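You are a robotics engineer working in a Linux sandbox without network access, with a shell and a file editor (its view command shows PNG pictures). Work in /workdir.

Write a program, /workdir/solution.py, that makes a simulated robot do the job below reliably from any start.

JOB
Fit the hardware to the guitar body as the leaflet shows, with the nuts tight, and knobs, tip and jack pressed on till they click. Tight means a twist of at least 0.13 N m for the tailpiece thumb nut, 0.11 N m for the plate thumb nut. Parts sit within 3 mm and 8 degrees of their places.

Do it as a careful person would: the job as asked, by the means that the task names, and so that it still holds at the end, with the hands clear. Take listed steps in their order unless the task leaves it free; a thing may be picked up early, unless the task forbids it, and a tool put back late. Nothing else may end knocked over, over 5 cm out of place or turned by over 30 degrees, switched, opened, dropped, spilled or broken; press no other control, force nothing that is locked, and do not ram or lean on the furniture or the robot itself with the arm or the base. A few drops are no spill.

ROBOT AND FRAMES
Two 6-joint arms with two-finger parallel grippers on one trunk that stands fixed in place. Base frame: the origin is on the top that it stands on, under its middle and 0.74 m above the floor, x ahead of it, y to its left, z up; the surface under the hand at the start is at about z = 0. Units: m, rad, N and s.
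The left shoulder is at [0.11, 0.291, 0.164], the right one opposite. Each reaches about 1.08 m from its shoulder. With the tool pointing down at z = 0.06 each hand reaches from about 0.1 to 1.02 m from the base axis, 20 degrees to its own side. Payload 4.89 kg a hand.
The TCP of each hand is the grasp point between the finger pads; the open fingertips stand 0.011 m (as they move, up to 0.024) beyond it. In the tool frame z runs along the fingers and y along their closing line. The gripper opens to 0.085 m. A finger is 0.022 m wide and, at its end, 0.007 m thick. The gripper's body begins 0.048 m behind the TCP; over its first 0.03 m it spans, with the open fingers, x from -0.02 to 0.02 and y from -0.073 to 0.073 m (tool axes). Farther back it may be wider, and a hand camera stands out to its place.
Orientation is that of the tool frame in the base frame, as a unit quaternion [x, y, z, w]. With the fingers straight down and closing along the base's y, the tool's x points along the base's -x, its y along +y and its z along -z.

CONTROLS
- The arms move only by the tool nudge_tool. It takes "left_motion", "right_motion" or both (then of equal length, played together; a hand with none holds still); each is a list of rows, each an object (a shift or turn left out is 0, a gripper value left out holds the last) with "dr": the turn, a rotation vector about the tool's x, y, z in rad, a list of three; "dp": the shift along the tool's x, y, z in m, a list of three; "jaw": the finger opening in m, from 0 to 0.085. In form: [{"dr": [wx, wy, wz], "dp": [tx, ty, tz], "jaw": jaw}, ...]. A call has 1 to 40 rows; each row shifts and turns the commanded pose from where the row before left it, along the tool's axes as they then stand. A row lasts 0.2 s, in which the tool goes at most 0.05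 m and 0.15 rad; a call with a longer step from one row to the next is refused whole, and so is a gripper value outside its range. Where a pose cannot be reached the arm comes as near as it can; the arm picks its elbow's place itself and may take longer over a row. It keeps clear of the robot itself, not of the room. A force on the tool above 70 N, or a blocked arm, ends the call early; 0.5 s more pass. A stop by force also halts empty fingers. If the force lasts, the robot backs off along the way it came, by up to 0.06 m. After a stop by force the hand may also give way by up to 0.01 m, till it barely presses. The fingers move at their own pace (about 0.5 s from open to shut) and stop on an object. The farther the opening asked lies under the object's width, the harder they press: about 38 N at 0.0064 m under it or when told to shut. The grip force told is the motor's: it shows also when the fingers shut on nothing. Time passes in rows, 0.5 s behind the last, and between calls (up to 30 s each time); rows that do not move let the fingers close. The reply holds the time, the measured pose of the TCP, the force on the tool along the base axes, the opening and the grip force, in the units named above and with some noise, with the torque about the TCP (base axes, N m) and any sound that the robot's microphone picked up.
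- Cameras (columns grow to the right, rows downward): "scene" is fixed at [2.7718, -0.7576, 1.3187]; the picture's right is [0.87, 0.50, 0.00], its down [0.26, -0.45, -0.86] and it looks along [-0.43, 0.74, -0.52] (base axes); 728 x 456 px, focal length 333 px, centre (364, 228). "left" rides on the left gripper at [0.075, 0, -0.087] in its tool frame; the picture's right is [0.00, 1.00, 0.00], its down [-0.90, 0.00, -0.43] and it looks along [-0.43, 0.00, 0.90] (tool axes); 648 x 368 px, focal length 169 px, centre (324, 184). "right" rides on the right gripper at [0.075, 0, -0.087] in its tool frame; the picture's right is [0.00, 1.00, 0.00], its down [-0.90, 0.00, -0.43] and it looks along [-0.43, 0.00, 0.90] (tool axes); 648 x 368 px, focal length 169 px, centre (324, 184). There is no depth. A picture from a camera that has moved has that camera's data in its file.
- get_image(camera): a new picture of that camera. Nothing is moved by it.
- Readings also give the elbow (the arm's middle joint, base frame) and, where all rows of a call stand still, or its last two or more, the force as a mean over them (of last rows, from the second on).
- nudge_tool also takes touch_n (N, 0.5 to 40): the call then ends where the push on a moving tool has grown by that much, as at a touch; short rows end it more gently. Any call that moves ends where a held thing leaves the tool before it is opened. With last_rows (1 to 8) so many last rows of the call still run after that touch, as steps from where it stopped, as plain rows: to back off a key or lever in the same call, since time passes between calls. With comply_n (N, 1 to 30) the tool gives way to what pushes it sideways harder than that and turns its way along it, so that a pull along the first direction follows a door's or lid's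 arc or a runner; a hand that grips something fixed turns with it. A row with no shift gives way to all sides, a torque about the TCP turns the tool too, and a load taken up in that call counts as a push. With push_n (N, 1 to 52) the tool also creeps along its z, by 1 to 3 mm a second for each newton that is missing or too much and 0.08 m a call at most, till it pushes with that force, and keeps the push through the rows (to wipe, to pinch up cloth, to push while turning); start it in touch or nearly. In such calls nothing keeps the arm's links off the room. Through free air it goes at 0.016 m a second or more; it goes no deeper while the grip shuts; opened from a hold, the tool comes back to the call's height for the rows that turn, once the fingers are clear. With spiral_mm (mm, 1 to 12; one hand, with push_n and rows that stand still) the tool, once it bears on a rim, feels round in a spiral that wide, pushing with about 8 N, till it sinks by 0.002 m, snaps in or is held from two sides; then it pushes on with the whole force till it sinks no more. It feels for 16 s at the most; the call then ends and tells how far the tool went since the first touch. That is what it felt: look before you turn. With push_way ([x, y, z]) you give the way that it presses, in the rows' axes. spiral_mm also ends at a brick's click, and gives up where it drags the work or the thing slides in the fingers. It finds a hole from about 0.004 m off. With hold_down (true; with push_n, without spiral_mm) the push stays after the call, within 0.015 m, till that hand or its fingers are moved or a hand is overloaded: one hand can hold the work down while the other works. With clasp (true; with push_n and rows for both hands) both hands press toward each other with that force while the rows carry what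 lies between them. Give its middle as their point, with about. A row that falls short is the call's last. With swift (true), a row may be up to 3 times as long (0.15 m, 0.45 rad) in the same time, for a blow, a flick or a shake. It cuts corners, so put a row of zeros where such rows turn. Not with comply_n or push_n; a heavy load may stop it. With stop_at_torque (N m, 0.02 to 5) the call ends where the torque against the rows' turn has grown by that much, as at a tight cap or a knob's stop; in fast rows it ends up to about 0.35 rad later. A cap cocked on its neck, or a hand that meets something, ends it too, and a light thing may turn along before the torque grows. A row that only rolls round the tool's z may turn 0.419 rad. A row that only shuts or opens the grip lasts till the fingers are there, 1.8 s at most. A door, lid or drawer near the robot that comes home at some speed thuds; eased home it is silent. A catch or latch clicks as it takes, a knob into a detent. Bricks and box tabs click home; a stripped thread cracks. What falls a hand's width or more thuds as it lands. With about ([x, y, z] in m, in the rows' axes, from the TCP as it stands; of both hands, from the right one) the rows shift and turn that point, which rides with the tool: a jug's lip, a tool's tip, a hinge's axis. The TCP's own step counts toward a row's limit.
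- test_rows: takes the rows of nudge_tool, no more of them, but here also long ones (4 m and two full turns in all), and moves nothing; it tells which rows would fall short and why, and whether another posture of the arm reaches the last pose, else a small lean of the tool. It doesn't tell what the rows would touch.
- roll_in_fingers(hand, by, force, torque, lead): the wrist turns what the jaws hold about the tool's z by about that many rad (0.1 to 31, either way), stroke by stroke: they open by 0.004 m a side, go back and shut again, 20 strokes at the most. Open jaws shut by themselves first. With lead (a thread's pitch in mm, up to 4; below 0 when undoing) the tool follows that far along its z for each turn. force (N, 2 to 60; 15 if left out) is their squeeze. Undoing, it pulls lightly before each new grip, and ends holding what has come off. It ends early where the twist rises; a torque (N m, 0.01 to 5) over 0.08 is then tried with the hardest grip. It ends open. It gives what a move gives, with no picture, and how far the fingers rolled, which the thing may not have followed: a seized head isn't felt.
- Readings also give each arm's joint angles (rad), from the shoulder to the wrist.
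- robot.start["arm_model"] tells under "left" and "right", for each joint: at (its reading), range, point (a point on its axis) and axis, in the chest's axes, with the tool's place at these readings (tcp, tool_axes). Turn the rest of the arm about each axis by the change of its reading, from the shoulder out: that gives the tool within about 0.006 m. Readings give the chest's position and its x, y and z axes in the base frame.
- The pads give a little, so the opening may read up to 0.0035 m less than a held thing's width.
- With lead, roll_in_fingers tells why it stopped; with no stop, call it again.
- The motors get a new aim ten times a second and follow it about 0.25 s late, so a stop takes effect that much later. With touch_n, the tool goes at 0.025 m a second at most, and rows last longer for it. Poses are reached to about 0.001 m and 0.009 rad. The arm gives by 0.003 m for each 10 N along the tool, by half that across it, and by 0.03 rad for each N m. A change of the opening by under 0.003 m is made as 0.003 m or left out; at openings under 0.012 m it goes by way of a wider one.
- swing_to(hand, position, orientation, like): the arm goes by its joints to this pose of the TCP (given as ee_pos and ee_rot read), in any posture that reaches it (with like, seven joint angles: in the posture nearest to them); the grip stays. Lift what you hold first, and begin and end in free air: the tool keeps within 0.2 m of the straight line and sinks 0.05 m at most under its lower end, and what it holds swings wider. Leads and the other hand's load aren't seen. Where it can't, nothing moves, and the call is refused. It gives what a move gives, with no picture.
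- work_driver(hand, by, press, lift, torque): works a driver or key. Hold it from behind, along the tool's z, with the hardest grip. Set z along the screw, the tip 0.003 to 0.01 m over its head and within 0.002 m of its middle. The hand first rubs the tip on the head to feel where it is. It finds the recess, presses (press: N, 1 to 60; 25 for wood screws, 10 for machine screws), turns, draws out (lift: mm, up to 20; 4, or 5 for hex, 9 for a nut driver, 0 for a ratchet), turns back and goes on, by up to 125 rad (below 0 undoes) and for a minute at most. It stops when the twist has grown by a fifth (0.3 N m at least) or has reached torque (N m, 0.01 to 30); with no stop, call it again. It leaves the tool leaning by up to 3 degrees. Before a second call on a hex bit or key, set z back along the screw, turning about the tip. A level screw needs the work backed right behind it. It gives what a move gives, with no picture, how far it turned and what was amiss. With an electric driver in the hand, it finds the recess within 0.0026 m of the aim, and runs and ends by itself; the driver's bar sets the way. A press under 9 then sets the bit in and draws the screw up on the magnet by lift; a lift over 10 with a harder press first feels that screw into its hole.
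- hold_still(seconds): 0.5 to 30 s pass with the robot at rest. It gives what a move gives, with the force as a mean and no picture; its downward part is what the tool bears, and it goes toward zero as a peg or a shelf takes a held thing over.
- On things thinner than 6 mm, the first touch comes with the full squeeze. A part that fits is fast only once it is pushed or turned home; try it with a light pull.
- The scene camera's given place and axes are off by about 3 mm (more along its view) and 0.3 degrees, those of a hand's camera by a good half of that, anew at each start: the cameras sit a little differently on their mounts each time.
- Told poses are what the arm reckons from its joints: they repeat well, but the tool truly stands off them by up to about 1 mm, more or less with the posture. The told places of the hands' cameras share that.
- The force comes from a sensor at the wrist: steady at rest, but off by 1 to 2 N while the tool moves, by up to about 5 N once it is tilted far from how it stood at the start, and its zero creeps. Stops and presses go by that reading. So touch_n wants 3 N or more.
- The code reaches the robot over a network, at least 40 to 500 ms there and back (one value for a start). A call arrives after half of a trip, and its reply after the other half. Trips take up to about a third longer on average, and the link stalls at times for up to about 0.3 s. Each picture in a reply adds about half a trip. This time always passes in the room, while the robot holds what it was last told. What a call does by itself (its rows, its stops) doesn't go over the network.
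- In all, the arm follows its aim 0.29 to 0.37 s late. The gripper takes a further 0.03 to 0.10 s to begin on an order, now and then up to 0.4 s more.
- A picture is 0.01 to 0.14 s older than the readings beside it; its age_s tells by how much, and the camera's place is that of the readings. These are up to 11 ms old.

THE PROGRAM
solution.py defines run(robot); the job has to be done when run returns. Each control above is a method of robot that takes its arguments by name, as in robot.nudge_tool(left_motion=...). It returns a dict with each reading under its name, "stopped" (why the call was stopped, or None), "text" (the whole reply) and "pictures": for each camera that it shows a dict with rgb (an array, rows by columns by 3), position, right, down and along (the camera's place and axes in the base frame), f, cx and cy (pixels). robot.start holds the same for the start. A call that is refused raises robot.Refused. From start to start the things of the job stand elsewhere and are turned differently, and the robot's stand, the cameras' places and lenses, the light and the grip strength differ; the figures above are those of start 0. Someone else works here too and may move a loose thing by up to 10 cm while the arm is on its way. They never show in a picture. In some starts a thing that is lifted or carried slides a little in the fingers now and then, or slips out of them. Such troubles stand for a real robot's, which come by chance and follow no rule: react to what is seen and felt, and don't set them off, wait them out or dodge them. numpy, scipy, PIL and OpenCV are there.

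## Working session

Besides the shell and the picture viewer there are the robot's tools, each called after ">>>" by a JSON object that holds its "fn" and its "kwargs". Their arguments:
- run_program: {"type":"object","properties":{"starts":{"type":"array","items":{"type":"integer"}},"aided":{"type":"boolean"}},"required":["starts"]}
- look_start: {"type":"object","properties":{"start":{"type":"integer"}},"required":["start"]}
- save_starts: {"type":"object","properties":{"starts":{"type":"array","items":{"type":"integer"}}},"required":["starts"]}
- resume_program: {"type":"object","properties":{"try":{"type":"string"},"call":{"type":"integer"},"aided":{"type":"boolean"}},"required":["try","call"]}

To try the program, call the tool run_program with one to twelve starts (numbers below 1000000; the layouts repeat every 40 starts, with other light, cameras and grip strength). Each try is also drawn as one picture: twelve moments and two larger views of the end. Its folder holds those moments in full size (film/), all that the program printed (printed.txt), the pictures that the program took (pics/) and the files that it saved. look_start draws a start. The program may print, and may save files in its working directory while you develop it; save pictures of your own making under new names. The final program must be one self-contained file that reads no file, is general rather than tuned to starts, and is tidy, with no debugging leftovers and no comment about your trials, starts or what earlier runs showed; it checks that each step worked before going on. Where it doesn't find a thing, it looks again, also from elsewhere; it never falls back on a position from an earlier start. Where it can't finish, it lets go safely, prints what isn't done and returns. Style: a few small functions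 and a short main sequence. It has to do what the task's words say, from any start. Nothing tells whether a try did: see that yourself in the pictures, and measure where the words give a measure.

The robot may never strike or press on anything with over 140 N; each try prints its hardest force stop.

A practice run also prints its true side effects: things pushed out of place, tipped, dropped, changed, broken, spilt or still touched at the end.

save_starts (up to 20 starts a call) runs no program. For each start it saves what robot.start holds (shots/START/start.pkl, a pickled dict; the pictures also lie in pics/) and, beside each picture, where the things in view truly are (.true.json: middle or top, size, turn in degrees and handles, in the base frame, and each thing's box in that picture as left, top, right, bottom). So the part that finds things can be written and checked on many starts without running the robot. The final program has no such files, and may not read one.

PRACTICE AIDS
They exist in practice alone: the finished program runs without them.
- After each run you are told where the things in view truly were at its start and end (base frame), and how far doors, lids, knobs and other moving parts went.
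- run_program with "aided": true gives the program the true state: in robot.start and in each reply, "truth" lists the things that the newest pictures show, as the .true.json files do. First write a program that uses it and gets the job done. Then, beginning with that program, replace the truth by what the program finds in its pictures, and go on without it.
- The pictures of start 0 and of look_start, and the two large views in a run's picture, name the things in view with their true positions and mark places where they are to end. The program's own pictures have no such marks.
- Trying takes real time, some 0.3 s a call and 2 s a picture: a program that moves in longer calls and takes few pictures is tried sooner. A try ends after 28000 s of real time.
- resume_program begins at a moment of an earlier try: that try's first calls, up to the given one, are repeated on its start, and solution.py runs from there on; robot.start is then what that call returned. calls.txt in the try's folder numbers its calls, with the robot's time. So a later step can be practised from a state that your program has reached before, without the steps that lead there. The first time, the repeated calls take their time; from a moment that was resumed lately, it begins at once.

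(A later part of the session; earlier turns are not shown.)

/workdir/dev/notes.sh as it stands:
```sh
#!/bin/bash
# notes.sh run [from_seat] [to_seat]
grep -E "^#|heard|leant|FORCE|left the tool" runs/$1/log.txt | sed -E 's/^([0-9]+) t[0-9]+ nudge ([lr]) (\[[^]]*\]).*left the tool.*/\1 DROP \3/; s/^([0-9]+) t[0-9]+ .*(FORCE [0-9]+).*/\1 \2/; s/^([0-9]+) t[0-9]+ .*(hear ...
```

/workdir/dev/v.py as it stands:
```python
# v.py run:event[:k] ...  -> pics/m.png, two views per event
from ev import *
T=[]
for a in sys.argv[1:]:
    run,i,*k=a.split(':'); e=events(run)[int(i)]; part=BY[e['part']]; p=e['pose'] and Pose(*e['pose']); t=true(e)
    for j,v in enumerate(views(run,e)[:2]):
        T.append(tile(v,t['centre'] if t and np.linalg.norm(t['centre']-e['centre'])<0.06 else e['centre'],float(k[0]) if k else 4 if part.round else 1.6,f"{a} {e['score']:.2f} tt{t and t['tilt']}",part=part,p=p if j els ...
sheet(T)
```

>>> {"fn": "run_program", "kwargs": {"starts": [1,36,33,15,17,25,31,39,5,22,30,32], "aided": true}}

```text
start 1: the program ran to its end; ended at 3506 s after 1456 calls; force stops 0; side effects: axe jack on the floor; picture: runs/031_start1/film.png
truly, at the start (base frame, m): bare guitar body middle [0.602, 0.179, 0.034], turned 91.0 degrees; cream pickup middle [0.72, -0.282, 0.021], turned 166.0 degrees; pickup ring middle [0.583, -0.143, 0.013], turned -179.0 degrees; black pickup middle [0.67, -0.121, 0.023], turned 20.0 degrees; pickup ring middle [0.497, -0.145, 0.013], turned -179.0 degrees; guitar bridge middle [0.785, -0.26, 0.016], turned 19.0 degrees; tailpiece middle [0.529, -0.218, 0.016], turned 91.0 degrees; control plate middle [0.62, 0.458, 0.024], turned 180.0 degrees; tailpiece thumb nut middle [0.766, 0.481, 0.015],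 turned 28.0 degrees; tailpiece thumb nut middle [0.7, 0.58, 0.015], turned 90.0 degrees; guitar knob middle [0.594, 0.522, 0.018], turned 90.0 degrees; guitar knob middle [0.598, 0.564, 0.018], turned -168.0 degrees; guitar knob middle [0.541, 0.522, 0.018], turned 90.0 degrees; green parts board middle [0.62, -0.178, 0.005], turned 91.0 degrees; pink jack plug middle [0.25, 0.546, 0.016], turned 178.0 degrees; blue jack plug middle [0.29, 0.546, 0.016], turned 1.0 degrees
truly, at the end (base frame, m): bare guitar body middle [0.598, 0.176, 0.034], turned 92.0 degrees; cream pickup middle [0.599, 0.115, 0.042], turned 92.0 degrees; pickup ring middle [0.599, 0.115, 0.048], turned 91.0 degrees; black pickup middle [0.597, 0.2, 0.042], turned -88.0 degrees; pickup ring middle [0.598, 0.199, 0.048], turned 92.0 degrees; guitar bridge middle [0.595, 0.246, 0.059], turned -89.0 degrees; tailpiece middle [0.595, 0.297, 0.053], turned 91.0 degrees; control plate middle [0.498, 0.274, 0.048], turned 92.0 degrees; tailpiece thumb nut middle [0.553, 0.295, 0.065], turned -23.0 degrees; tailpiece thumb nut middle [0.635, 0.297, 0.065], turned 58.0 degrees; guitar knob middle [0.499, 0.254, 0.058], turned -179.0 degrees; guitar knob middle [0.498, 0.286, 0.058], turned -178.0 degrees; green band t-shirt middle [0.466, -0.448, 0.043], its own corners (two of the hem, then the upper outer ends) [[0.363, -0.401, 0.002], [0.395, -0.42, 0.001], [0.365, -0.487, 0.033], [0.365, -0.469, 0.003]], the middle of its top edge [0.536, -0.474, 0.061], 13% lying open
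truly, parts that move: brown mailer right outer wall turns from 90 (shut) to 0 (open) degrees: 0 at the start, 0 to 0 on the way, 0 at the end; brown mailer right inner wall turns from 90 (shut) to 0 (open) degrees: 0 at the start, 0 to 0 on the way, 0 at the end; brown mailer front wall turns from 90 (shut) to 0 (open) degrees: 0 at the start, 0 to 0 on the way, 0 at the end; brown mailer left front ear turns from 90 (shut) to 0 (open) degrees: -0 at the start, -0 to -0 on the way, -0 at the end; brown mailer left outer wall turns from 90 (shut) to 0 (open) degrees: 0 at the start, 0 to 0 on the way, 0 at the end; brown mailer left inner wall turns from 90 (shut) to 0 (open) degrees: 0 at the start, 0 to 0 on the way, 0 at the end
GAVE UP 10 barrel jack Trouble
Not fitted: barrel jack.

start 36: the program ran to its end; ended at 2955 s after 1083 calls; force stops 1, the hardest at 70 N; side effects: none; picture: runs/031_start36/film.png
truly, at the start (base frame, m): bare guitar body middle [0.587, 0.27, 0.034], turned 89.0 degrees; cream pickup middle [0.718, -0.074, 0.023], turned 135.0 degrees; pickup ring middle [0.54, -0.04, 0.013], turned 179.0 degrees; black pickup middle [0.628, -0.041, 0.023], turned 179.0 degrees; pickup ring middle [0.423, -0.042, 0.013], turned 113.0 degrees; guitar bridge middle [0.504, -0.182, 0.007], turned -86.0 degrees; tailpiece middle [0.504, -0.138, 0.016], turned 89.0 degrees; control plate middle [0.57, 0.558, 0.024], turned 180.0 degrees; bridge collar middle [0.606, 0.632, 0.013], turned 174.0 degrees; bridge collar middle [0.662, 0.677, 0.013], turned 164.0 degrees; tailpiece thumb nut middle [0.66, 0.63, 0.015], turned 20.0 degrees; tailpiece thumb nut middle [0.699, 0.556, 0.015], turned 31.0 degrees; barrel jack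 middle [0.618, 0.737, 0.009], turned -1.0 degrees; plate thumb nut middle [0.542, 0.607, 0.014], turned -126.0 degrees; plate thumb nut middle [0.597, 0.68, 0.014], turned 90.0 degrees; guitar knob middle [0.509, 0.68, 0.018], turned 8.0 degrees
truly, at the end (base frame, m): bare guitar body middle [0.58, 0.269, 0.034], turned 90.0 degrees; cream pickup middle [0.579, 0.208, 0.042], turned 90.0 degrees; pickup ring middle [0.579, 0.292, 0.048], turned 90.0 degrees; black pickup middle [0.58, 0.293, 0.042], turned 90.0 degrees; pickup ring middle [0.58, 0.208, 0.048], turned 90.0 degrees; guitar bridge middle [0.58, 0.34, 0.059], turned -90.0 degrees; tailpiece middle [0.58, 0.39, 0.053], turned 90.0 degrees; control plate middle [0.484, 0.371, 0.048], turned 89.0 degrees; tailpiece thumb nut middle [0.539, 0.39, 0.065], turned 11.0 degrees; tailpiece thumb nut middle [0.621, 0.389, 0.065], turned 10.0 degrees; barrel jack middle [0.656, 0.444, 0.042], turned -111.0 degrees; guitar knob middle [0.484, 0.415, 0.058], turned 101.0 degrees; guitar knob middle [0.483, 0.351, 0.058], turned 111.0 degrees; guitar knob middle [0.484, 0.383, 0.058], turned -87.0 degrees
All parts are fitted and checked.

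start 33: the program ran to its end; ended at 2521 s after 931 calls; force stops 0; side effects: none; picture: runs/031_start33/film.png
truly, at the start (base frame, m): bare guitar body middle [0.568, 0.171, 0.034], turned 93.0 degrees; cream pickup middle [0.666, -0.255, 0.023], turned 35.0 degrees; pickup ring middle [0.534, -0.139, 0.013], turned -180.0 degrees; black pickup middle [0.622, -0.139, 0.023], turned 180.0 degrees; pickup ring middle [0.448, -0.139, 0.013], turned 180.0 degrees; guitar bridge middle [0.547, -0.259, 0.016], turned -115.0 degrees; tailpiece middle [0.758, -0.205, 0.009], turned 94.0 degrees; control plate middle [0.57, 0.458, 0.024], turned 180.0 degrees; bridge collar middle [0.698, 0.476, 0.013], turned -83.0 degrees; bridge collar middle [0.683, 0.511, 0.013], turned 169.0 degrees; tailpiece thumb nut middle [0.65, 0.522, 0.015], turned 90.0 degrees; tailpiece thumb nut middle [0.646, 0.592, 0.015], turned -108.0 degrees; barrel jack middle [0.532, 0.609, 0.02], turned 16.0 degrees; plate thumb nut middle [0.682, 0.605, 0.014], turned 85.0 degrees; plate thumb nut middle [0.565, 0.565, 0.014], turned -73.0 degrees; guitar knob middle [0.544, 0.522, 0.018], turned 90.0 degrees
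truly, at the end (base frame, m): bare guitar body middle [0.565, 0.172, 0.034], turned 93.0 degrees; cream pickup middle [0.569, 0.11, 0.042], turned 93.0 degrees; pickup ring middle [0.564, 0.195, 0.048], turned 93.0 degrees; black pickup middle [0.564, 0.196, 0.042], turned 93.0 degrees; pickup ring middle [0.57, 0.11, 0.048], turned 93.0 degrees; guitar bridge middle [0.561, 0.243, 0.059], turned -87.0 degrees; tailpiece middle [0.56, 0.293, 0.053], turned -87.0 degrees; control plate middle [0.463, 0.268, 0.048], turned 93.0 degrees; tailpiece thumb nut middle [0.518, 0.29, 0.065], turned 82.0 degrees; tailpiece thumb nut middle [0.6, 0.294, 0.065], turned -117.0 degrees; barrel jack middle [0.632, 0.351, 0.042], turned 71.0 degrees; guitar knob middle [0.463, 0.28, 0.058], turned -178.0 degrees; guitar knob middle [0.464, 0.248, 0.058], turned 124.0 degrees; guitar knob middle [0.461, 0.312, 0.058], turned -176.0 degrees; green band t-shirt middle [0.411, -0.444, 0.046], its own corners (two of the hem, then the upper outer ends) [[0.313, -0.401, 0.002], [0.345, -0.42, 0.001], [0.315, -0.484, 0.03], [0.315, -0.469, 0.004]], the middle of its top edge [0.47, -0.465, 0.079], 13% lying open
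truly, parts that move: brown mailer front wall turns from 90 (shut) to 0 (open) degrees: 0 at the start, 0 to 0 on the way, 0 at the end; brown mailer right front ear turns from 90 (shut) to 0 (open) degrees: -0 at the start, -0 to -0 on the way, -0 at the end
All parts are fitted and checked.

start 15: the program ran to its end; ended at 2833 s after 1088 calls; force stops 0; side effects: none; picture: runs/031_start15/film.png
truly, at the start (base frame, m): bare guitar body middle [0.574, 0.223, 0.034], turned 89.0 degrees; cream pickup middle [0.7, -0.089, 0.023], turned 180.0 degrees; pickup ring middle [0.534, -0.089, 0.013], turned 180.0 degrees; black pickup middle [0.628, -0.073, 0.023], turned -151.0 degrees; pickup ring middle [0.376, -0.086, 0.01], turned -121.0 degrees; guitar bridge middle [0.657, -0.201, 0.016], turned 52.0 degrees; tailpiece middle [0.422, -0.198, 0.016], turned -125.0 degrees; control plate middle [0.57, 0.508, 0.024], turned 180.0 degrees; bridge collar middle [0.722, 0.647, 0.013], turned -117.0 degrees; bridge collar middle [0.684, 0.622, 0.013], turned 129.0 degrees; tailpiece thumb nut middle [0.65, 0.572, 0.015], turned 90.0 degrees; tailpiece thumb nut middle [0.544, 0.651, 0.015], turned 5.0 degrees; barrel jack middle [0.449, 0.565, 0.02], turned -97.0 degrees; plate thumb nut middle [0.522, 0.619, 0.014], turned -164.0 degrees; plate thumb nut middle [0.604, 0.562, 0.014], turned -76.0 degrees; guitar knob middle [0.701, 0.537, 0.018], turned -176.0 degrees
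truly, at the end (base frame, m): bare guitar body middle [0.573, 0.224, 0.034], turned 89.0 degrees; cream pickup middle [0.571, 0.162, 0.042], turned 89.0 degrees; pickup ring middle [0.574, 0.247, 0.048], turned 89.0 degrees; black pickup middle [0.574, 0.248, 0.042], turned 89.0 degrees; pickup ring middle [0.57, 0.162, 0.048], turned -92.0 degrees; guitar bridge middle [0.575, 0.294, 0.059], turned 88.0 degrees; tailpiece middle [0.576, 0.344, 0.053], turned -91.0 degrees; control plate middle [0.479, 0.328, 0.048], turned 89.0 degrees; tailpiece thumb nut middle [0.535, 0.346, 0.065], turned 83.0 degrees; tailpiece thumb nut middle [0.617, 0.344, 0.065], turned 56.0 degrees; barrel jack middle [0.652, 0.398, 0.042], turned -99.0 degrees; guitar knob middle [0.479, 0.34, 0.058], turned -87.0 degrees; guitar knob middle [0.478, 0.308, 0.058], turned -115.0 degrees
All parts are fitted and checked.

start 17: the program ran to its end; ended at 3604 s after 1262 calls; force stops 0; side effects: none; picture: runs/031_start17/film.png
truly, at the start (base frame, m): bare guitar body middle [0.579, 0.278, 0.034], turned 89.0 degrees; cream pickup middle [0.732, -0.02, 0.023], turned -23.0 degrees; pickup ring middle [0.532, -0.038, 0.013], turned -180.0 degrees; black pickup middle [0.595, -0.014, 0.023], turned 170.0 degrees; pickup ring middle [0.392, -0.02, 0.012], turned 60.0 degrees; guitar bridge middle [0.716, -0.176, 0.015], turned -180.0 degrees; tailpiece middle [0.635, -0.12, 0.016], turned 55.0 degrees; control plate middle [0.57, 0.558, 0.024], turned -180.0 degrees; bridge collar middle [0.724, 0.61, 0.013], turned -60.0 degrees; bridge collar middle [0.495, 0.666, 0.013], turned 121.0 degrees; tailpiece thumb nut middle [0.546, 0.702, 0.015], turned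 -122.0 degrees; tailpiece thumb nut middle [0.65, 0.68, 0.015], turned 90.0 degrees; barrel jack middle [0.468, 0.727, 0.009], turned 149.0 degrees; plate thumb nut middle [0.659, 0.632, 0.014], turned -12.0 degrees; plate thumb nut middle [0.596, 0.597, 0.014], turned -107.0 degrees; guitar knob middle [0.532, 0.615, 0.018], turned 11.0 degrees
truly, at the end (base frame, m): bare guitar body middle [0.577, 0.276, 0.034], turned 90.0 degrees; cream pickup middle [0.576, 0.215, 0.042], turned -90.0 degrees; pickup ring middle [0.576, 0.299, 0.048], turned 89.0 degrees; black pickup middle [0.577, 0.3, 0.042], turned 89.0 degrees; pickup ring middle [0.576, 0.215, 0.048], turned -90.0 degrees; guitar bridge middle [0.578, 0.346, 0.059], turned 89.0 degrees; tailpiece middle [0.578, 0.397, 0.053], turned 90.0 degrees; control plate middle [0.481, 0.378, 0.048], turned 90.0 degrees; tailpiece thumb nut middle [0.536, 0.397, 0.065], turned 146.0 degrees; tailpiece thumb nut middle [0.618, 0.396, 0.065], turned 81.0 degrees; barrel jack middle [0.653, 0.451, 0.042], turned -75.0 degrees; guitar knob middle [0.481, 0.358, 0.058], turned 72.0 degrees; guitar knob middle [0.481, 0.39, 0.058], turned 179.0 degrees
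All parts are fitted and checked.

start 25: the program ran to its end; ended at 2685 s after 976 calls; force stops 0; side effects: none; picture: runs/031_start25/film.png
truly, at the start (base frame, m): bare guitar body middle [0.571, 0.326, 0.034], turned 92.0 degrees; cream pickup middle [0.739, -0.068, 0.022], turned 36.0 degrees; pickup ring middle [0.534, -0.008, 0.013], turned 179.0 degrees; black pickup middle [0.622, -0.009, 0.023], turned 179.0 degrees; pickup ring middle [0.393, 0.006, 0.011], turned -101.0 degrees; guitar bridge middle [0.4, -0.125, 0.016], turned 86.0 degrees; tailpiece middle [0.411, -0.079, 0.016], turned 86.0 degrees; control plate middle [0.57, 0.608, 0.024], turned 180.0 degrees; tailpiece thumb nut middle [0.635, 0.665, 0.015], turned 178.0 degrees; barrel jack middle [0.723, 0.602, 0.02], turned -150.0 degrees; guitar knob middle [0.669, 0.673, 0.018], turned -163.0 degrees; guitar knob middle [0.491, 0.672, 0.018], turned 90.0 degrees; switch tip middle [0.496, 0.706, 0.015], turned -108.0 degrees; guitar leaflet middle [0.267, 0.319, 0.133], turned 91.0 degrees; orange jack plug middle [0.348, 0.696, 0.016], turned 1.0 degrees; orange jack plug middle [0.314, 0.696, 0.016], turned 0.0 degrees
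truly, at the end (base frame, m): bare guitar body middle [0.569, 0.327, 0.034], turned 92.0 degrees; cream pickup middle [0.571, 0.266, 0.042], turned -88.0 degrees; pickup ring middle [0.57, 0.35, 0.048], turned 92.0 degrees; black pickup middle [0.569, 0.351, 0.042], turned 92.0 degrees; pickup ring middle [0.57, 0.267, 0.048], turned -88.0 degrees; guitar bridge middle [0.567, 0.397, 0.059], turned -88.0 degrees; tailpiece middle [0.564, 0.447, 0.053], turned -88.0 degrees; control plate middle [0.468, 0.423, 0.048], turned 92.0 degrees; tailpiece thumb nut middle [0.523, 0.446, 0.065], turned 172.0 degrees; tailpiece thumb nut middle [0.605, 0.449, 0.065], turned 81.0 degrees; barrel jack middle [0.637, 0.506, 0.042], turned -154.0 degrees; guitar knob middle [0.469, 0.403, 0.058], turned -178.0 degrees; guitar knob middle [0.467, 0.467, 0.058], turned -71.0 degrees; guitar knob middle [0.468, 0.435, 0.058], turned -177.0 degrees
truly, parts that move: brown mailer right outer wall turns from 90 (shut) to 0 (open) degrees: 0 at the start, 0 to 0 on the way, 0 at the end; brown mailer right inner wall turns from 90 (shut) to 0 (open) degrees: 0 at the start, 0 to 0 on the way, 0 at the end; brown mailer front wall turns from 90 (shut) to 0 (open) degrees: 0 at the start, 0 to 0 on the way, 0 at the end; brown mailer left front ear turns from 90 (shut) to 0 (open) degrees: -0 at the start, -0 to -0 on the way, -0 at the end; brown mailer left outer wall turns from 90 (shut) to 0 (open) degrees: 0 at the start, 0 to 0 on the way, 0 at the end; brown mailer left inner wall turns from 90 (shut) to 0 (open) degrees: 0 at the start, 0 to 0 on the way, 0 at the end
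All parts are fitted and checked.

start 31: the program ran to its end; ended at 2017 s after 1217 calls; force stops 0; side effects: none; picture: runs/031_start31/film.png
truly, at the start (base frame, m): bare guitar body middle [0.618, 0.17, 0.034], turned 90.0 degrees; cream pickup middle [0.784, -0.169, 0.023], turned -90.0 degrees; pickup ring middle [0.584, -0.139, 0.013], turned -180.0 degrees; black pickup middle [0.672, -0.091, 0.023], turned -88.0 degrees; pickup ring middle [0.446, -0.126, 0.011], turned -169.0 degrees; guitar bridge middle [0.727, -0.25, 0.016], turned 131.0 degrees; tailpiece middle [0.646, -0.248, 0.016], turned 0.0 degrees; control plate middle [0.62, 0.458, 0.024], turned -180.0 degrees; tailpiece thumb nut middle [0.688, 0.503, 0.015], turned -144.0 degrees; tailpiece thumb nut middle [0.714, 0.544, 0.015], turned -96.0 degrees; barrel jack middle [0.785, 0.367, 0.01], turned -130.0 degrees; plate thumb nut middle [0.635, 0.535, 0.014], turned 151.0 degrees; plate thumb nut middle [0.647, 0.58, 0.014], turned 90.0 degrees; guitar knob middle [0.775, 0.568, 0.018], turned -75.0 degrees; guitar knob middle [0.585, 0.596, 0.018], turned 168.0 degrees; guitar knob middle [0.736, 0.473, 0.018], turned 49.0 degrees
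truly, at the end (base frame, m): bare guitar body middle [0.616, 0.167, 0.034], turned 91.0 degrees; cream pickup middle [0.577, 0.259, 0.058], turned 98.0 degrees; pickup ring middle [0.616, 0.192, 0.048], turned 91.0 degrees; black pickup middle [0.616, 0.193, 0.042], turned -89.0 degrees; pickup ring middle [0.618, 0.104, 0.048], turned 90.0 degrees; guitar bridge middle [0.727, -0.25, 0.016], turned 131.0 degrees; tailpiece middle [0.646, -0.248, 0.016], turned 0.0 degrees; control plate middle [0.62, 0.458, 0.024], turned -180.0 degrees; bridge collar middle [0.713, 0.581, 0.013], turned 105.0 degrees; tailpiece thumb nut middle [0.688, 0.503, 0.015], turned -144.0 degrees; tailpiece thumb nut middle [0.714, 0.544, 0.015], turned -96.0 degrees; barrel jack middle [0.785, 0.367, 0.01], turned -130.0 degrees; plate thumb nut middle [0.635, 0.535, 0.014], turned 151.0 degrees; plate thumb nut middle [0.647, 0.58, 0.014], turned 90.0 degrees; guitar knob middle [0.775, 0.568, 0.018], turned -75.0 degrees; guitar knob middle [0.585, 0.596, 0.018], turned 168.0 degrees
GAVE UP 0 cream pickup SeatTimeout
GAVE UP 3 pickup ring Trouble
GAVE UP 4 bridge collar Trouble
cut short

start 39: the program ran to its end; ended at 3002 s after 1633 calls; force stops 0; side effects: none; picture: runs/031_start39/film.png
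truly, at the start (base frame, m): bare guitar body middle [0.569, 0.277, 0.034], turned 91.0 degrees; cream pickup middle [0.733, -0.018, 0.023], turned -91.0 degrees; pickup ring middle [0.534, -0.039, 0.013], turned 180.0 degrees; black pickup middle [0.605, -0.03, 0.023], turned 18.0 degrees; pickup ring middle [0.395, -0.028, 0.012], turned 108.0 degrees; guitar bridge middle [0.715, -0.167, 0.016], turned -88.0 degrees; tailpiece middle [0.409, -0.128, 0.016], turned 40.0 degrees; control plate middle [0.57, 0.558, 0.024], turned -180.0 degrees; tailpiece thumb nut middle [0.65, 0.622, 0.015], turned 90.0 degrees; tailpiece thumb nut middle [0.581, 0.655, 0.015], turned -165.0 degrees; barrel jack middle [0.413, 0.733, 0.009], turned -1.0 degrees; plate thumb nut middle [0.67, 0.659, 0.014], turned 168.0 degrees; plate thumb nut middle [0.615, 0.689, 0.014], turned 66.0 degrees; guitar knob middle [0.725, 0.669, 0.018], turned 95.0 degrees; guitar knob middle [0.544, 0.68, 0.018], turned 90.0 degrees; guitar knob middle [0.684, 0.572, 0.018], turned -89.0 degrees
truly, at the end (base frame, m): bare guitar body middle [0.57, 0.281, 0.034], turned 90.0 degrees; cream pickup middle [0.679, 0.031, 0.022], turned -90.0 degrees; pickup ring middle [0.57, 0.305, 0.048], turned 90.0 degrees; black pickup middle [0.569, 0.305, 0.042], turned -90.0 degrees; pickup ring middle [0.57, 0.219, 0.048], turned -90.0 degrees; guitar bridge middle [0.57, 0.352, 0.059], turned -90.0 degrees; tailpiece middle [0.568, 0.401, 0.053], turned -90.0 degrees; control plate middle [0.494, 0.38, 0.059], turned 103.0 degrees; tailpiece thumb nut middle [0.528, 0.401, 0.065], turned 80.0 degrees; tailpiece thumb nut middle [0.61, 0.402, 0.065], turned -166.0 degrees; barrel jack middle [0.643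, 0.457, 0.048], turned 114.0 degrees; plate thumb nut middle [0.67, 0.659, 0.014], turned 168.0 degrees; plate thumb nut middle [0.615, 0.689, 0.014], turned 66.0 degrees; guitar knob middle [0.725, 0.669, 0.018], turned 95.0 degrees; guitar knob middle [0.544, 0.68, 0.018], turned 90.0 degrees; guitar knob middle [0.684, 0.572, 0.018], turned -89.0 degrees
GAVE UP 0 cream pickup SeatTimeout
GAVE UP 10 barrel jack Trouble
GAVE UP 11 control plate Trouble
cut short

start 5: the program ran to its end; ended at 3198 s after 1312 calls; force stops 0; side effects: none; picture: runs/031_start5/film.png
truly, at the start (base frame, m): bare guitar body middle [0.568, 0.32, 0.034], turned 90.0 degrees; cream pickup middle [0.71, 0.044, 0.023], turned -100.0 degrees; pickup ring middle [0.546, 0.021, 0.013], turned 26.0 degrees; black pickup middle [0.622, 0.011, 0.023], turned 180.0 degrees; pickup ring middle [0.408, 0.021, 0.013], turned 11.0 degrees; guitar bridge middle [0.743, -0.137, 0.007], turned -59.0 degrees; tailpiece middle [0.407, -0.097, 0.016], turned -147.0 degrees; control plate middle [0.57, 0.608, 0.024], turned 180.0 degrees; bridge collar middle [0.64, 0.681, 0.013], turned 158.0 degrees; bridge collar middle [0.724, 0.748, 0.013], turned -162.0 degrees; tailpiece thumb nut middle [0.587, 0.706, 0.015], turned 165.0 degrees; tailpiece thumb nut middle [0.696, 0.608, 0.015], turned 52.0 degrees; barrel jack middle [0.612, 0.822, 0.009], turned -54.0 degrees; plate thumb nut middle [0.597, 0.672, 0.014], turned 90.0 degrees; plate thumb nut middle [0.526, 0.679, 0.014], turned 62.0 degrees; guitar knob middle [0.668, 0.745, 0.018], turned 94.0 degrees
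truly, at the end (base frame, m): bare guitar body middle [0.567, 0.316, 0.034], turned 90.0 degrees; cream pickup middle [0.567, 0.256, 0.042], turned -90.0 degrees; pickup ring middle [0.568, 0.255, 0.048], turned -90.0 degrees; black pickup middle [0.568, 0.341, 0.042], turned 90.0 degrees; pickup ring middle [0.568, 0.34, 0.048], turned -90.0 degrees; guitar bridge middle [0.568, 0.387, 0.059], turned 90.0 degrees; tailpiece middle [0.568, 0.436, 0.053], turned 90.0 degrees; control plate middle [0.47, 0.417, 0.048], turned 90.0 degrees; tailpiece thumb nut middle [0.608, 0.437, 0.065], turned 58.0 degrees; plate thumb nut middle [0.47, 0.493, 0.051], turned 142.0 degrees; guitar knob middle [0.47, 0.397, 0.058], turned -180.0 degrees
All parts are fitted and checked.

start 22: the program ran to its end; ended at 4001 s after 1523 calls; force stops 0; side effects: none; picture: runs/031_start22/film.png
truly, at the start (base frame, m): bare guitar body middle [0.62, 0.223, 0.034], turned 89.0 degrees; cream pickup middle [0.751, -0.14, 0.023], turned 92.0 degrees; pickup ring middle [0.589, -0.126, 0.013], turned -171.0 degrees; black pickup middle [0.653, -0.109, 0.023], turned 11.0 degrees; pickup ring middle [0.386, -0.067, 0.004], turned 160.0 degrees; guitar bridge middle [0.64, -0.213, 0.016], turned -79.0 degrees; tailpiece middle [0.477, -0.17, 0.016], turned -9.0 degrees; control plate middle [0.625, 0.516, 0.024], turned -180.0 degrees; tailpiece thumb nut middle [0.696, 0.612, 0.015], turned -15.0 degrees; tailpiece thumb nut middle [0.742, 0.598, 0.015], turned -110.0 degrees; barrel jack middle [0.47, 0.69, 0.009], turned 8.0 degrees; plate thumb nut middle [0.652, 0.58, 0.014], turned 90.0 degrees; guitar knob middle [0.615, 0.596, 0.018], turned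 -14.0 degrees; guitar knob middle [0.599, 0.638, 0.018], turned 90.0 degrees; guitar knob middle [0.555, 0.636, 0.018], turned -65.0 degrees; green parts board middle [0.631, -0.156, 0.005], turned 99.0 degrees
truly, at the end (base frame, m): bare guitar body middle [0.621, 0.212, 0.034], turned 91.0 degrees; cream pickup middle [0.622, 0.151, 0.042], turned 92.0 degrees; pickup ring middle [0.62, 0.236, 0.048], turned 91.0 degrees; black pickup middle [0.62, 0.237, 0.042], turned -89.0 degrees; pickup ring middle [0.621, 0.151, 0.048], turned 91.0 degrees; guitar bridge middle [0.619, 0.283, 0.059], turned -89.0 degrees; tailpiece middle [0.618, 0.333, 0.053], turned -89.0 degrees; control plate middle [0.521, 0.31, 0.048], turned 91.0 degrees; tailpiece thumb nut middle [0.659, 0.334, 0.065], turned 103.0 degrees; tailpiece thumb nut middle [0.577, 0.332, 0.065], turned -114.0 degrees; barrel jack middle [0.691, 0.39, 0.042], turned -167.0 degrees; plate thumb nut middle [0.519, 0.387, 0.051], turned 169.0 degrees; plate thumb nut middle [0.523, 0.235, 0.051], turned -73.0 degrees; guitar knob middle [0.52, 0.354, 0.058], turned -104.0 degrees; guitar knob middle [0.521, 0.322, 0.058], turned -179.0 degrees; guitar knob middle [0.522, 0.29, 0.058], turned 25.0 degrees
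GAVE UP 14 switch tip SeatTimeout
Not fitted: switch tip.

start 30: the program ran to its end; ended at 2409 s after 929 calls; force stops 0; side effects: none; picture: runs/031_start30/film.png
truly, at the start (base frame, m): bare guitar body middle [0.607, 0.231, 0.034], turned 90.0 degrees; cream pickup middle [0.775, -0.082, 0.023], turned -95.0 degrees; pickup ring middle [0.581, -0.087, 0.013], turned -179.0 degrees; black pickup middle [0.669, -0.086, 0.023], turned -179.0 degrees; pickup ring middle [0.408, -0.088, 0.009], turned 117.0 degrees; guitar bridge middle [0.749, -0.188, 0.016], turned -39.0 degrees; tailpiece middle [0.48, -0.21, 0.016], turned 167.0 degrees; control plate middle [0.62, 0.508, 0.024], turned -180.0 degrees; tailpiece thumb nut middle [0.717, 0.586, 0.015], turned 161.0 degrees; barrel jack middle [0.525, 0.677, 0.009], turned 140.0 degrees; guitar knob middle [0.673, 0.593, 0.018], turned -42.0 degrees; guitar knob middle [0.612, 0.56, 0.018], turned -62.0 degrees; guitar leaflet middle [0.289, 0.248, 0.133], turned 101.0 degrees; green parts board middle [0.617, -0.122, 0.005], turned 91.0 degrees; green band t-shirt middle [0.461, -0.394, 0.046], its own corners (two of the hem, then the upper outer ends) [[0.363, -0.351, 0.002], [0.395, -0.37, 0.001], [0.365, -0.434, 0.03], [0.365, -0.419, 0.004]], the middle of its top edge [0.52, -0.415, 0.079], 13% lying open; pink jack plug middle [0.25, 0.596, 0.016], turned 178.0 degrees
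truly, at the end (base frame, m): bare guitar body middle [0.604, 0.228, 0.034], turned 91.0 degrees; cream pickup middle [0.606, 0.168, 0.042], turned -89.0 degrees; pickup ring middle [0.605, 0.251, 0.048], turned 91.0 degrees; black pickup middle [0.604, 0.252, 0.042], turned 91.0 degrees; pickup ring middle [0.606, 0.167, 0.048], turned 91.0 degrees; guitar bridge middle [0.603, 0.298, 0.059], turned -89.0 degrees; tailpiece middle [0.602, 0.348, 0.053], turned 91.0 degrees; control plate middle [0.506, 0.327, 0.048], turned 90.0 degrees; tailpiece thumb nut middle [0.643, 0.349, 0.065], turned 151.0 degrees; tailpiece thumb nut middle [0.561, 0.348, 0.065], turned 151.0 degrees; barrel jack middle [0.677, 0.405, 0.042], turned -69.0 degrees; plate thumb nut middle [0.507, 0.251, 0.051], turned -180.0 degrees; guitar knob middle [0.505, 0.371, 0.058], turned 49.0 degrees; guitar knob middle [0.506, 0.339, 0.058], turned 26.0 degrees; guitar knob middle [0.506, 0.307, 0.058], turned -126.0 degrees
All parts are fitted and checked.

start 32: the program ran to its end; ended at 3029 s after 1325 calls; force stops 0; side effects: none; picture: runs/031_start32/film.png
truly, at the start (base frame, m): bare guitar body middle [0.618, 0.22, 0.034], turned 90.0 degrees; cream pickup middle [0.616, -0.224, 0.023], turned -37.0 degrees; pickup ring middle [0.589, -0.104, 0.013], turned 176.0 degrees; black pickup middle [0.677, -0.11, 0.023], turned 176.0 degrees; pickup ring middle [0.425, -0.084, 0.009], turned 156.0 degrees; guitar bridge middle [0.719, -0.209, 0.016], turned -132.0 degrees; tailpiece middle [0.514, -0.213, 0.016], turned -169.0 degrees; control plate middle [0.62, 0.508, 0.024], turned -180.0 degrees; tailpiece thumb nut middle [0.701, 0.647, 0.015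], turned 1.0 degrees; tailpiece thumb nut middle [0.577, 0.551, 0.015], turned -75.0 degrees; guitar knob middle [0.738, 0.653, 0.018], turned -141.0 degrees; guitar knob middle [0.541, 0.572, 0.018], turned 90.0 degrees; green parts board middle [0.623, -0.142, 0.005], turned 86.0 degrees; green band t-shirt middle [0.461, -0.394, 0.046], its own corners (two of the hem, then the upper outer ends) [[0.363, -0.351, 0.002], [0.395, -0.37, 0.001], [0.365, -0.434, 0.03], [0.365, -0.419, 0.004]], the middle of its top edge [0.52, -0.415, 0.079], 13% lying open; guitar leaflet middle [0.288, 0.261, 0.133], turned 95.0 degrees; blue jack plug middle [0.324, 0.596, 0.016], turned 178.0 degrees
truly, at the end (base frame, m): bare guitar body middle [0.616, 0.22, 0.034], turned 90.0 degrees; cream pickup middle [0.615, 0.16, 0.042], turned -90.0 degrees; pickup ring middle [0.615, 0.159, 0.048], turned 90.0 degrees; black pickup middle [0.616, 0.245, 0.042], turned 90.0 degrees; pickup ring middle [0.616, 0.244, 0.048], turned 90.0 degrees; guitar bridge middle [0.615, 0.291, 0.059], turned -90.0 degrees; tailpiece middle [0.614, 0.342, 0.053], turned 90.0 degrees; control plate middle [0.518, 0.321, 0.048], turned 90.0 degrees; tailpiece thumb nut middle [0.662, 0.465, 0.009], turned 121.0 degrees; tailpiece thumb nut middle [0.656, 0.342, 0.065], turned -83.0 degrees; barrel jack middle [0.69, 0.397, 0.042], turned 65.0 degrees; plate thumb nut middle [0.518, 0.397, 0.051], turned 55.0 degrees; guitar knob middle [0.518, 0.333, 0.058], turned -141.0 degrees; guitar knob middle [0.518, 0.301, 0.058], turned 31.0 degrees; guitar knob middle [0.518, 0.365, 0.058], turned 176.0 degrees
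GAVE UP 9 tailpiece thumb nut Trouble
Not fitted: tailpiece thumb nut.
```

```bash
cd /workdir; cat /tmp/e7.out | cut -c1-170
```

```text
205
barrel jack          true 16 [0.24 0.31 0.48] false 8 [0.07 0.11 0.12] worst ratio 0.88
black pickup         true 10 [0.44 0.66 0.79] worst ratio 0.63
bridge collar        true 8 [0.56 0.59 0.68] worst ratio 0.62
control plate        true 9 [0.43 0.48 1.08] worst ratio 0.81
cream pickup         true 12 [0.49 0.55 0.76] worst ratio 0.15
guitar bridge        true 9 [0.44 0.49 0.72] false 3 [0.07 0.1  0.1 ] worst ratio 0.74
guitar knob          true 14 [0.35 0.43 0.6 ] false 2 [0.32 0.51 0.56] worst ratio 0.98
pickup ring          true 12 [0.7  0.79 0.94] worst ratio 0.13
plate thumb nut      true 7 [0.56 0.58 0.66] false 1 [0.06 0.06 0.06] worst ratio 0.61
switch tip           true 7 [0.18 0.18 0.62] false 5 [0.43 0.52 0.57] worst ratio 0.94
tailpiece            true 15 [0.43 0.48 0.99] false 1 [0.07 0.07 0.07] worst ratio 0.95
tailpiece thumb nut  true 19 [0.18 0.33 1.05] false 24 [0.21 0.24 1.07] worst ratio 0.92
e collar off 0.65 0.34 030_start1:15 12 0 [0.85 0.93 5.33] 0.52
humb nut false 1.07 0.25 030_start1:50 0 None [0.9  0.97 5.74] 0.54
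rel jack off 0.13 0.12 030_start1:126 98 144 [0.45 0.82 0.5 ] 0.17
rel jack off 0.17 0.12 030_start1:137 103 144 [0.53 0.8  0.5 ] 0.16
humb nut off 0.62 0.27 030_start1:163 16 0 [0.85 0.92 3.92] 0.43
itch tip false 0.44 0.25 030_start1:179 90 None [0.69 0.76 2.69] 0.44
itch tip false 0.43 0.37 030_start1:182 79 None [0.83 0.84 0.5 ] 0.43
itch tip false 0.39 0.22 030_start1:183 90 None [0.64 0.78 2.71] 0.39
tar knob false 0.56 0.31 030_start1:195 0 0 [0.86 0.9  0.5 ] 0.56
rel jack off 0.15 0.14 030_start12:47 75 72 [0.44 0.73 1.19] 0.14
k pickup off 0.56 0.43 030_start15:3 11 0 [0.82 0.9  3.89] 0.67
k pickup off 0.41 0.09 030_start15:4 179 0 [0.83 0.99 0.5 ] 0.11
k pickup off 0.56 0.46 030_start15:5 9 0 [0.81 0.91 3.96] 0.71
e collar off 0.69 0.32 030_start15:25 10 0 [0.92 0.86 4.95] 0.64
r bridge off 0.1 0.05 030_start15:37 90 86 [0.4  0.7  0.67] 0.09
r bridge off 0.18 0.17 030_start15:41 46 86 [0.67 0.89 0.01] 0.31
humb nut false 0.23 0.19 030_start15:59 5 90 [0.53 0.84 6.36] 0.16
rel jack true 0.24 0.2 030_start15:107 180 180 [0.63 0.72 0.5 ] 0.24
r bridge off 0.34 0.2 030_start17:31 20 10 [0.59 0.94 1.96] 0.41
humb nut true 0.23 0.17 030_start17:57 90 90 [0.61 0.75 0.5 ] 0.23
humb nut false 0.22 0.13 030_start17:63 90 90 [0.62 0.69 0.5 ] 0.22
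humb nut false 0.25 0.18 030_start17:70 89 90 [0.62 0.86 0.5 ] 0.25
humb nut true 0.18 0.16 030_start17:73 84 90 [0.58 0.61 0.87] 0.18
humb nut false 0.23 0.23 030_start17:77 87 90 [0.61 0.82 0.5 ] 0.23
humb nut false 0.24 0.21 030_start17:80 88 90 [0.68 0.68 0.5 ] 0.24
humb nut false 0.31 0.15 030_start17:81 90 None [0.51 0.95 2.61] 0.31
humb nut false 0.23 0.21 030_start17:113 90 90 [0.59 0.79 0.5 ] 0.23
humb nut false 0.24 0.23 030_start17:117 84 90 [0.59 0.91 0.5 ] 0.24
itch tip true 0.18 0.08 030_start17:129 180 180 [0.69 0.39 0.8 ] 0.17
itch tip true 0.19 0.09 030_start17:130 180 180 [0.67 0.41 1.04] 0.16
itch tip false 0.57 0.49 030_start17:143 90 None [0.83 0.79 1.27] 0.57
```

```bash
cd /workdir; bash dev/notes.sh 031_start31 0 0 | cut -c1-5000; echo; bash dev/notes.sh 031_start39 0 0 | cut -c1-5000
```

```text
===== 0 cream pickup t92|58 sight 0 +----|62 see 0 0.89 /0.12 [-363 -166 -20] tilt 0 e[1 -1 0] tt0|64 touch -0.5|66 pick r 35.3 at [31 0 4]|67 DROP [625.3 43.5 120.8]|67 TROUBLE a part slipped from the fingers [625 44 121]|74 see 1 0.03 /0.00 [-175 3 44] tilt 138 [0.3 0.5 0.5] e[30 38 73] tt180|84 sight 1 -+---|89 see 2 0.41 /0.01 [-284 -55 -23] tilt 175 [0.8 1 0.5] e[88 -71 6] tt180|89 see 3 0.69 /0.41 [-285 -54 -20] tilt 0 e[0 -1 0] tt0|93 see 4 0.22 /0.01 [-216 31 -30] tilt 170 [0.6 1 0.5] e[2 -3 -0] tt180|93 see 5 0.31 /0.22 [-214 32 -29] tilt 0 [0.7 1 0.2] e[-86 70 -9] tt0|98 see 6 0.04 /0.01 [-1 -0 -15] tilt 177 [1 0.2 0.5] e[34 213 15] tt180|102 see 7 0.04 /0.01 [-86 -0 -14] tilt 177 [1 0.2 0.5] e[34 127 15] tt180|106 see 8 0.05 /0.01 [-1 -0 -14] tilt 176 [0.9 0.3 0.5] e[34 212 15] tt180|106 sight 2 -----|111 see 9 0.43 /0.01 [-284 -55 -24] tilt 174 e[88 -71 6] tt180|111 see 10 0.71 /0.43 [-285 -54 -20] tilt 0 e[0 -0 0] tt0|115 see 11 0.09 /0.05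 [-321 169 -42] tilt 170 [0.8 0.5 0.5] e[-136 -108 -12] tt180|119 see 12 0.00 /0.00 [-302 -176 -20] tilt 180 0 e[209 -89 9] tt180|123 see 13 0.00 /0.17 [-329 298 -29] tilt 0 [0.3 0.6 1.3] e[-265 -115 -0] tt180|127 see 14 0.09 /0.08 [-321 169 -43] tilt 169 [0.9 0.5 0.5] e[-136 -107 -13] tt180|139 sight 3 -+---|143 see 15 0.42 /0.01 [-284 -55 -24] tilt 175 [0.8 1 0.5] e[88 -71 6] tt180|143 see 16 0.75 /0.40 [-285 -54 -20] tilt 0 e[0 -1 0] tt0|147 see 17 0.39 /0.01 [-214 32 -29] tilt 180 [0.7 1 0.5] e[1 -1 0] tt180|147 see 18 0.40 /0.39 [-214 32 -29] tilt 0 [0.7 1 0.3] e[-86 70 -9] tt0|151 see 19 0.08 /0.09 [-321 169 -42] tilt 171 [0.8 0.5 0.5] e[-136 -107 -13] tt180|155 see 20 0.04 /0.08 [-339 293 -17] tilt 90 [0.3 0.6 0.5] e[-260 -125 12] tt180|159 see 21 0.41 /0.01 [-285 -54 -22] tilt 176 [0.8 1 0.5] e[88 -72 7] tt180|159 see 22 0.82 /0.41 [-285 -54 -20] tilt 0 e[1 -0 0] tt0|161 touch -0.1|163 pick r 34.7 at [0 0 6]|164 DROP [576.7 1.4 120.1]|164 TROUBLE a part slipped from the fingers [577 1 120]|171 see 23 0.17 /0.02 [-217 36 -29] tilt 180 [0.5 1 0.5] |171 see 24 0.26 /0.19 [-218 39 -26] tilt 90 [0.5 0.9 2.3] |181 sight 4 -----|186 see 25 0.41 /0.01 [-284 -55 -20] tilt 180 [0.7 1 0.5] |186 see 26 0.77 /0.40 [-284 -55 -20] tilt 0 |190 see 27 0.37 /0.01 [-218 36 -29] tilt 180 [0.7 1 0.5] |190 see 28 0.42 /0.36 [-219 36 -29] tilt 0 |195 see 29 0.05 /0.01 [-87 -0 -14] tilt 178 [1 0.2 0.5] |200 see 30 0.08 /0.07 [-318 167 -20] tilt 180 [0.5 0.4 0.5] |204 see 31 0.37 /0.01 [-285 -55 -23] tilt 179 [0.8 1 0.5] |204 see 32 0.75 /0.54 [-285 -55 -20] tilt 0 |204 sight 5 -----|208 see 33 0.47 /0.01 [-284 -55 -24] tilt 174 |208 see 34 0.72 /0.47 [-285 -55 -20] tilt 0 |212 see 35 0.10 /0.05 [-321 168 -43] tilt 171 [0.9 0.5 0.5] |216 see 36 0.02 /0.08 [-329 291 -17] tilt 90 [0.2 0.5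 0.5] |220 see 37 0.43 /0.01 [-284 -55 -22] tilt 175 |220 see 38 0.82 /0.45 [-285 -55 -20] tilt 0 |224 see 39 0.08 /0.04 [-333 37 -20] tilt 0 [0.6 0.2 1.3] |236 sight 6 -----|240 see 40 0.43 /0.01 [-284 -55 -24] tilt 175 |240 see 41 0.70 /0.44 [-285 -55 -20] tilt 0 |244 see 42 0.41 /0.01 [-219 36 -30] tilt 176 [0.8 1 0.5] |244 see 43 0.41 /0.39 [-219 36 -30] tilt 176 [0.8 1 0.5] |248 see 44 0.10 /0.07 [-321 168 -43] tilt 171 [0.9 0.5 0.5] |252 see 45 0.02 /0.15 [-330 292 -17] tilt 90 [0.2 0.5 0.5] |256 see 46 0.41 /0.01 [-284 -55 -24] tilt 177 [0.8 1 0.5] |256 see 47 0.78 /0.46 [-285 -54 -20] tilt 0 |258 touch -0.7|260 pick r 36.0 at [-0 0 6]|262 touch -0.3|264 relaid|269 see 48 0.33 /0.01 [-75 88 11] tilt 171 [0.8 0.9 0.5] e[-1 -1 -3] tt180|269 see 49 0.31 /0.18 [-75 88 11] tilt 171 [0.8 0.9 0.5] e[-142 210 31] tt0|279 sight 7 +----|283 see 50 0.15 /0.03 [-75 89 10] tilt 170 [0.8 1 0.5] e[-1 -1 -4] tt180|287 see 51 0.04 /0.01 [-1 -0 -13] tilt 177 [0.9 0.2 0.5] e[87 72 -28] tt180|291 see 52 0.05 /0.01 [-86 -0 -14] tilt 178 [1 0.3 0.5] e[88 -13 -28] tt180|295 see 53 0.04 /0.01 [-1 -0 -14] tilt 175 [0.9 0.2 0.5] e[87 72 -28] tt180|299 see 54 0.05 /0.01 [-86 -0 -14] tilt 178 [1 0.3 0.5] e[87 -13 -28] tt180|301 touch -0.9|303 pick l 36.0 at [0 -0 -7]|304 DROP [591.9 315.4 120.8]|304 TROUBLE a part slipped from the fingers [592 315 120]|310 see 55 0.02 /0.00 [97 39 14] tilt 180 [0.3 0.3 0.5] e[-2 29 -1] tt180|320 sight 8 +----|324 see 56 0.11 /0.03 [69 37 11] tilt 171 [0.7 0.9 0.5] e[1 0 -4] tt180|328 see 57 0.05 /0.01 [-1 0 -14] tilt 177 [0.9 0.2 0.5] e[37 -70 -28] tt180|332 see 58 0.06 /0.04 [263 -46 -34] tilt 1 [0.3 0.8 1.4] e[84 195 -48] tt180|336 see 59 0.16 /0.05 [263 43 -35] tilt 1 [0.5 0.8 1.2] e[-5 195 -49] tt180|336 see 60 0.04 /0.07 [263 42 -35] tilt 0 [0.5 0.3 0]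 e[-96 548 -15] tt0|340 see 61 0.06 /0.06 [262 -38 -26] tilt 90 [0.3 0.7 0.5] e[76 194 -41] tt180|340 sight 9 -----|345 see 62 0.44 /0.01 [-284 -55 -23] tilt 175 e[92 -353 -38] tt180|345 see 63 0.69 /0.45 [-285 -55 -20] tilt 0 e[1 -1 0] tt0|349 see 64 0.09 /0.06 [-321 169 -42] tilt 171 [0.9 0.5 0.5] e[-132 -390 -57] tt180|353 see 65 0.02 /0.15 [-329 293 -17] tilt 90 [0.2 0.5 0.5] e[-255 -397 -32] tt180|357 see 66 0.40 /0.01 [-284 

===== 0 cream pickup t96|60 sight 0 +----|64 see 0 0.55 /0.09 [-322 -159 -20] tilt 0 e[-2 -1 0] tt0|64 see 1 0.09 /0.08 [-323 -159 -23] tilt 175 [0.8 0.3 0.5] e[126 10 -3] tt0|66 touch -0.4|68 pick r 34.8 at [0 0 4] h0.20|69 DROP [628.3 81.4 119.6]|69 TROUBLE a part slipped from the fingers [628 81 120]|77 see 2 0.04 /0.02 [-227 -30 -27] tilt 132 [0.3 1 0.5] e[-77 44 -6] tt57|89 sight 1 -+---|93 see 3 0.41 /0.01 [-334 -32 -23] tilt 179 [0.8 1 0.5] e[-74 -62 -2] tt57|93 see 4 0.70 /0.47 [-334 -31 -20] tilt 0 e[-1 -2 0] tt0|97 see 5 0.08 /0.07 [-271 -105 -26] tilt 90 [0.6 0.3 0.5] e[-1 1 -6] tt57|102 see 6 0.04 /0.00 [-87 -0 -14] tilt 178 [1 0.2 0.5] e[-108 184 6] tt57|107 see 7 0.09 /0.06 [-340 45 -20] tilt 0 [0.5 0.3 3.2] e[-150 -70 0] tt57|111 see 8 0.03 /0.02 [-407 -180 -29] tilt 180 [0.3 0.5 0.5] e[75 -134 -9] tt57|111 sight 2 -----|115 see 9 0.48 /0.01 [-333 -31 -20] tilt 180 e[-75 -61 0] tt57|115 see 10 0.62 /0.48 [-333 -31 -20] tilt 0 e[-1 -1 0] tt0|119 see 11 0.16 /0.12 [-329 178 -42] tilt 173 [1 0.6 0.5] e[-284 -60 -21] tt57|119 see 12 0.23 /0.40 [-329 178 -40] tilt 7 [1 0.6 2.6] e[-211 1 -20] tt0|123 see 13 0.02 /0.01 [-410 -183 -20] tilt 180 [0.2 0.6 0.5] e[78 -136 0] tt57|127 see 14 0.00 /0.00 [-543 202 -20] tilt 180 0 e[-305 -275 0] tt57|131 see 15 0.04 /0.03 [-409 -182 -29] tilt 180 [0.3 0.5 0.5] e[78 -136 -9] tt57|143 sight 3 -+---|147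 see 16 0.46 /0.01 [-333 -31 -20] tilt 180 e[-74 -61 0] tt57|147 see 17 0.53 /0.46 [-333 -31 -20] tilt 0 e[-1 -1 0] tt0|151 see 18 0.13 /0.08 [-278 -104 -16] tilt 45 [0.6 0.4 1.5] e[-2 -6 4] tt57|155 see 19 0.16 /0.14 [-329 178 -43] tilt 173 [1 0.6 0.5] e[-283 -60 -22] tt57|166 leaflet [178 20] -> [184 121]|171 see 20 0.00 /0.00 [-289 -242 -29] tilt 180 0 e[136 -15 -9] tt57|175 see 21 0.04 /0.01 [-410 -177 -29] tilt 180 [0.3 0.5 0.5] e[72 -136 -9] tt57|186 leaflet [184 121] -> [182 18]|200 sight 4 -----|204 see 22 0.04 /0.01 [-86 -0 -14] tilt 178 [1 0.2 0.5] e[-109 184 6] tt57|208 see 23 0.05 /0.01 [257 8 -35] tilt 2 [0.3 0.8 2.1] e[-121 527 -14] tt57|212 see 24 0.04 /0.01 [-1 -0 -14] tilt 178 [1 0.2 0.5] e[-110 270 7] tt57|216 see 25 0.05 /0.03 [255 -49 -33] tilt 2 [0.3 0.6 1.7] e[-64 527 -13] tt57|220 see 26 0.04 /0.01 [-78 145 -11] tilt 132 [0.3 0.8 0.5] e[-253 190 9] tt57|235 sight 5 -----|239 see 27 0.04 /0.02 [-412 -179 -20] tilt 180 [0.3 0.6 0.5] e[74 -139 0] tt57|243 see 28 0.03 /0.01 [-412 -177 -29] tilt 180 [0.3 0.6 0.5] e[72 -139 -9] tt57|247 see 29 0.10 /0.05 [-342 40 -25] tilt 0 [0.6 0.3 3] e[-146 -72 -4] tt57|251 see 30 0.04 /0.02 [-427 173 -31] tilt 138 [0.5 0.6 0.5] e[-277 -159 -11] tt57|255 see 31 0.04 /0.03 [-427 177 -47] tilt 131 [0.4 0.8 0.5] e[-282 -159 -27] tt57|270 sight 6 -----|274 see 32 0.24 /0.06 [257 40 -35] tilt 1 [0.6 0.8 2.3] e[-153 527 -14] tt57|274 see 33 0.04 /0.07 [206 44 -52] tilt 77 [0.4 0.9 0.5] e[-84 537 -32] tt0|278 see 34 0.12 /0.06 [255 -45 -29] tilt 0 [0.3 0.9 2.3] e[-68 526 -9] tt57|282 see 35 0.09 /0.07 [255 -46 -29] tilt 0 [0.3 0.9 2] e[-67 526 -9] tt57|286 see 36 0.13 /0.07 [256 -12 -29] tilt 0 [0.4 0.8 2.7] e[-101 526 -9] tt57|290 see 37 0.10 /0.09 [255 -45 -29] tilt 0 [0.3 0.8 2.3] e[-68 526 -9] tt57|292 touch 1.2|294 pick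 l 34.0 at [0 0 4] h0.08|295 DROP [559.7 475.8 120.1]|295 TROUBLE a part slipped from the fingers [560 476 120]|301 see 38 0.00 /0.00 [175 6 76] tilt 0 0 e[-118 445 97] tt57|311 sight 7 -----|315 see 39 0.09 /0.05 [241 -10 -34] tilt 0 [0.4 0.7 3.1] e[-103 512 -14] tt57|319 see 40 0.14 /0.04 [236 43 -35] tilt 1 [0.5 0.8 1.9] e[-156 506 -14] tt57|323 see 41 0.08 /0.06 [243 -41 -29] tilt 0 [0.3 0.8 2.1] e[-72 514 -9] tt57|327 see 42 0.04 /0.00 [-1 -0 -14] tilt 178 [1 0.2 0.5] e[-110 270 6] tt57|331 see 43 0.11 /0.06 [237 43 -35] tilt 0 [0.4 0.7 1.6] e[-156 507 -15] tt57|331 sight 8 -+---|336 see 44 0.43 /0.01 [-332 -31 -20] tilt 180 e[-75 -61 0] tt57|336 see 45 0.58 /0.43 [-333 -32 -21] tilt 4 e[-1 -1 -1] tt0|340 see 46 0.11 /0.07 [-278 -105 -15] tilt 45 [0.5 0.4 1.5] e[-2 -6 5] tt57|344 see 47 0.19 /0.36 [-324 179 -26] tilt 8 [0.7 0.3 4.1] e[-285 -56 -6] tt57|344 see 48 0.21 /0.36 [-328 178 -41] tilt 7 [0.9 0.6 2.4] e[-211 1 -21] tt0|355 leaflet [182 18] -> [190 103]|360 see 49 0.00 /0.00 [-288 -242 -29] tilt 180 0 e[136 -15 -9] tt57|364 see 50 0.03 /0.02 [-430 -181 -29] tilt 180 [0.2 0.6 0.5] e[76 -157 -9] tt57|376 sight 9 --+--|380 see 51 0.45 /0.01 [-333 -31 -20] tilt 180 e[-75 -62 0] tt57|380 see 52 0.82 /0.46 [-334 -32 -20] tilt 0 e[-1 -2 0] tt0|384 see 53 0.15 /0.08 [-327 176 -42] tilt 173 [0.9 0.6 0.5] e[-282 -59 -22] tt57|388 see 54 0.12 /0.06 [-273 -106 -25] tilt 8 [0.6 0.8 0] e[-1 -1 -4] tt57|392 see 55 0.00 /0.00 [-545 198 -29] tilt 180 0 e[-301 -277 -9] tt57|396 see 56 0.02 /0.01 [-409 -183 -20] tilt 180 [0.2 0.6 0.5] e[78 -136 0] tt57|407 leaflet [190 103] -> [183 20]|421 sight 10 -----|425 see 57 0.04 /0.01 [-87 -0 -14] tilt 178 [1 0.2 0.5] e[-109 184 6] tt57|429 see 58 0.04 /0.01 [-0 -0 -13] tilt 178 [1 0.2 0.5] e[-110 270 7] tt57|433 see 59 0.06 /0.03 [244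 -45 -34] tilt 1 [0.3 0.8 1.
```

```bash
cd /workdir/dev; python3 v.py 031_start31:17 031_start31:48 031_start31:50 031_start31:56 031_start39:5 031_start39:18 031_start39:32 031_start39:12
```

```text
(no output)
```

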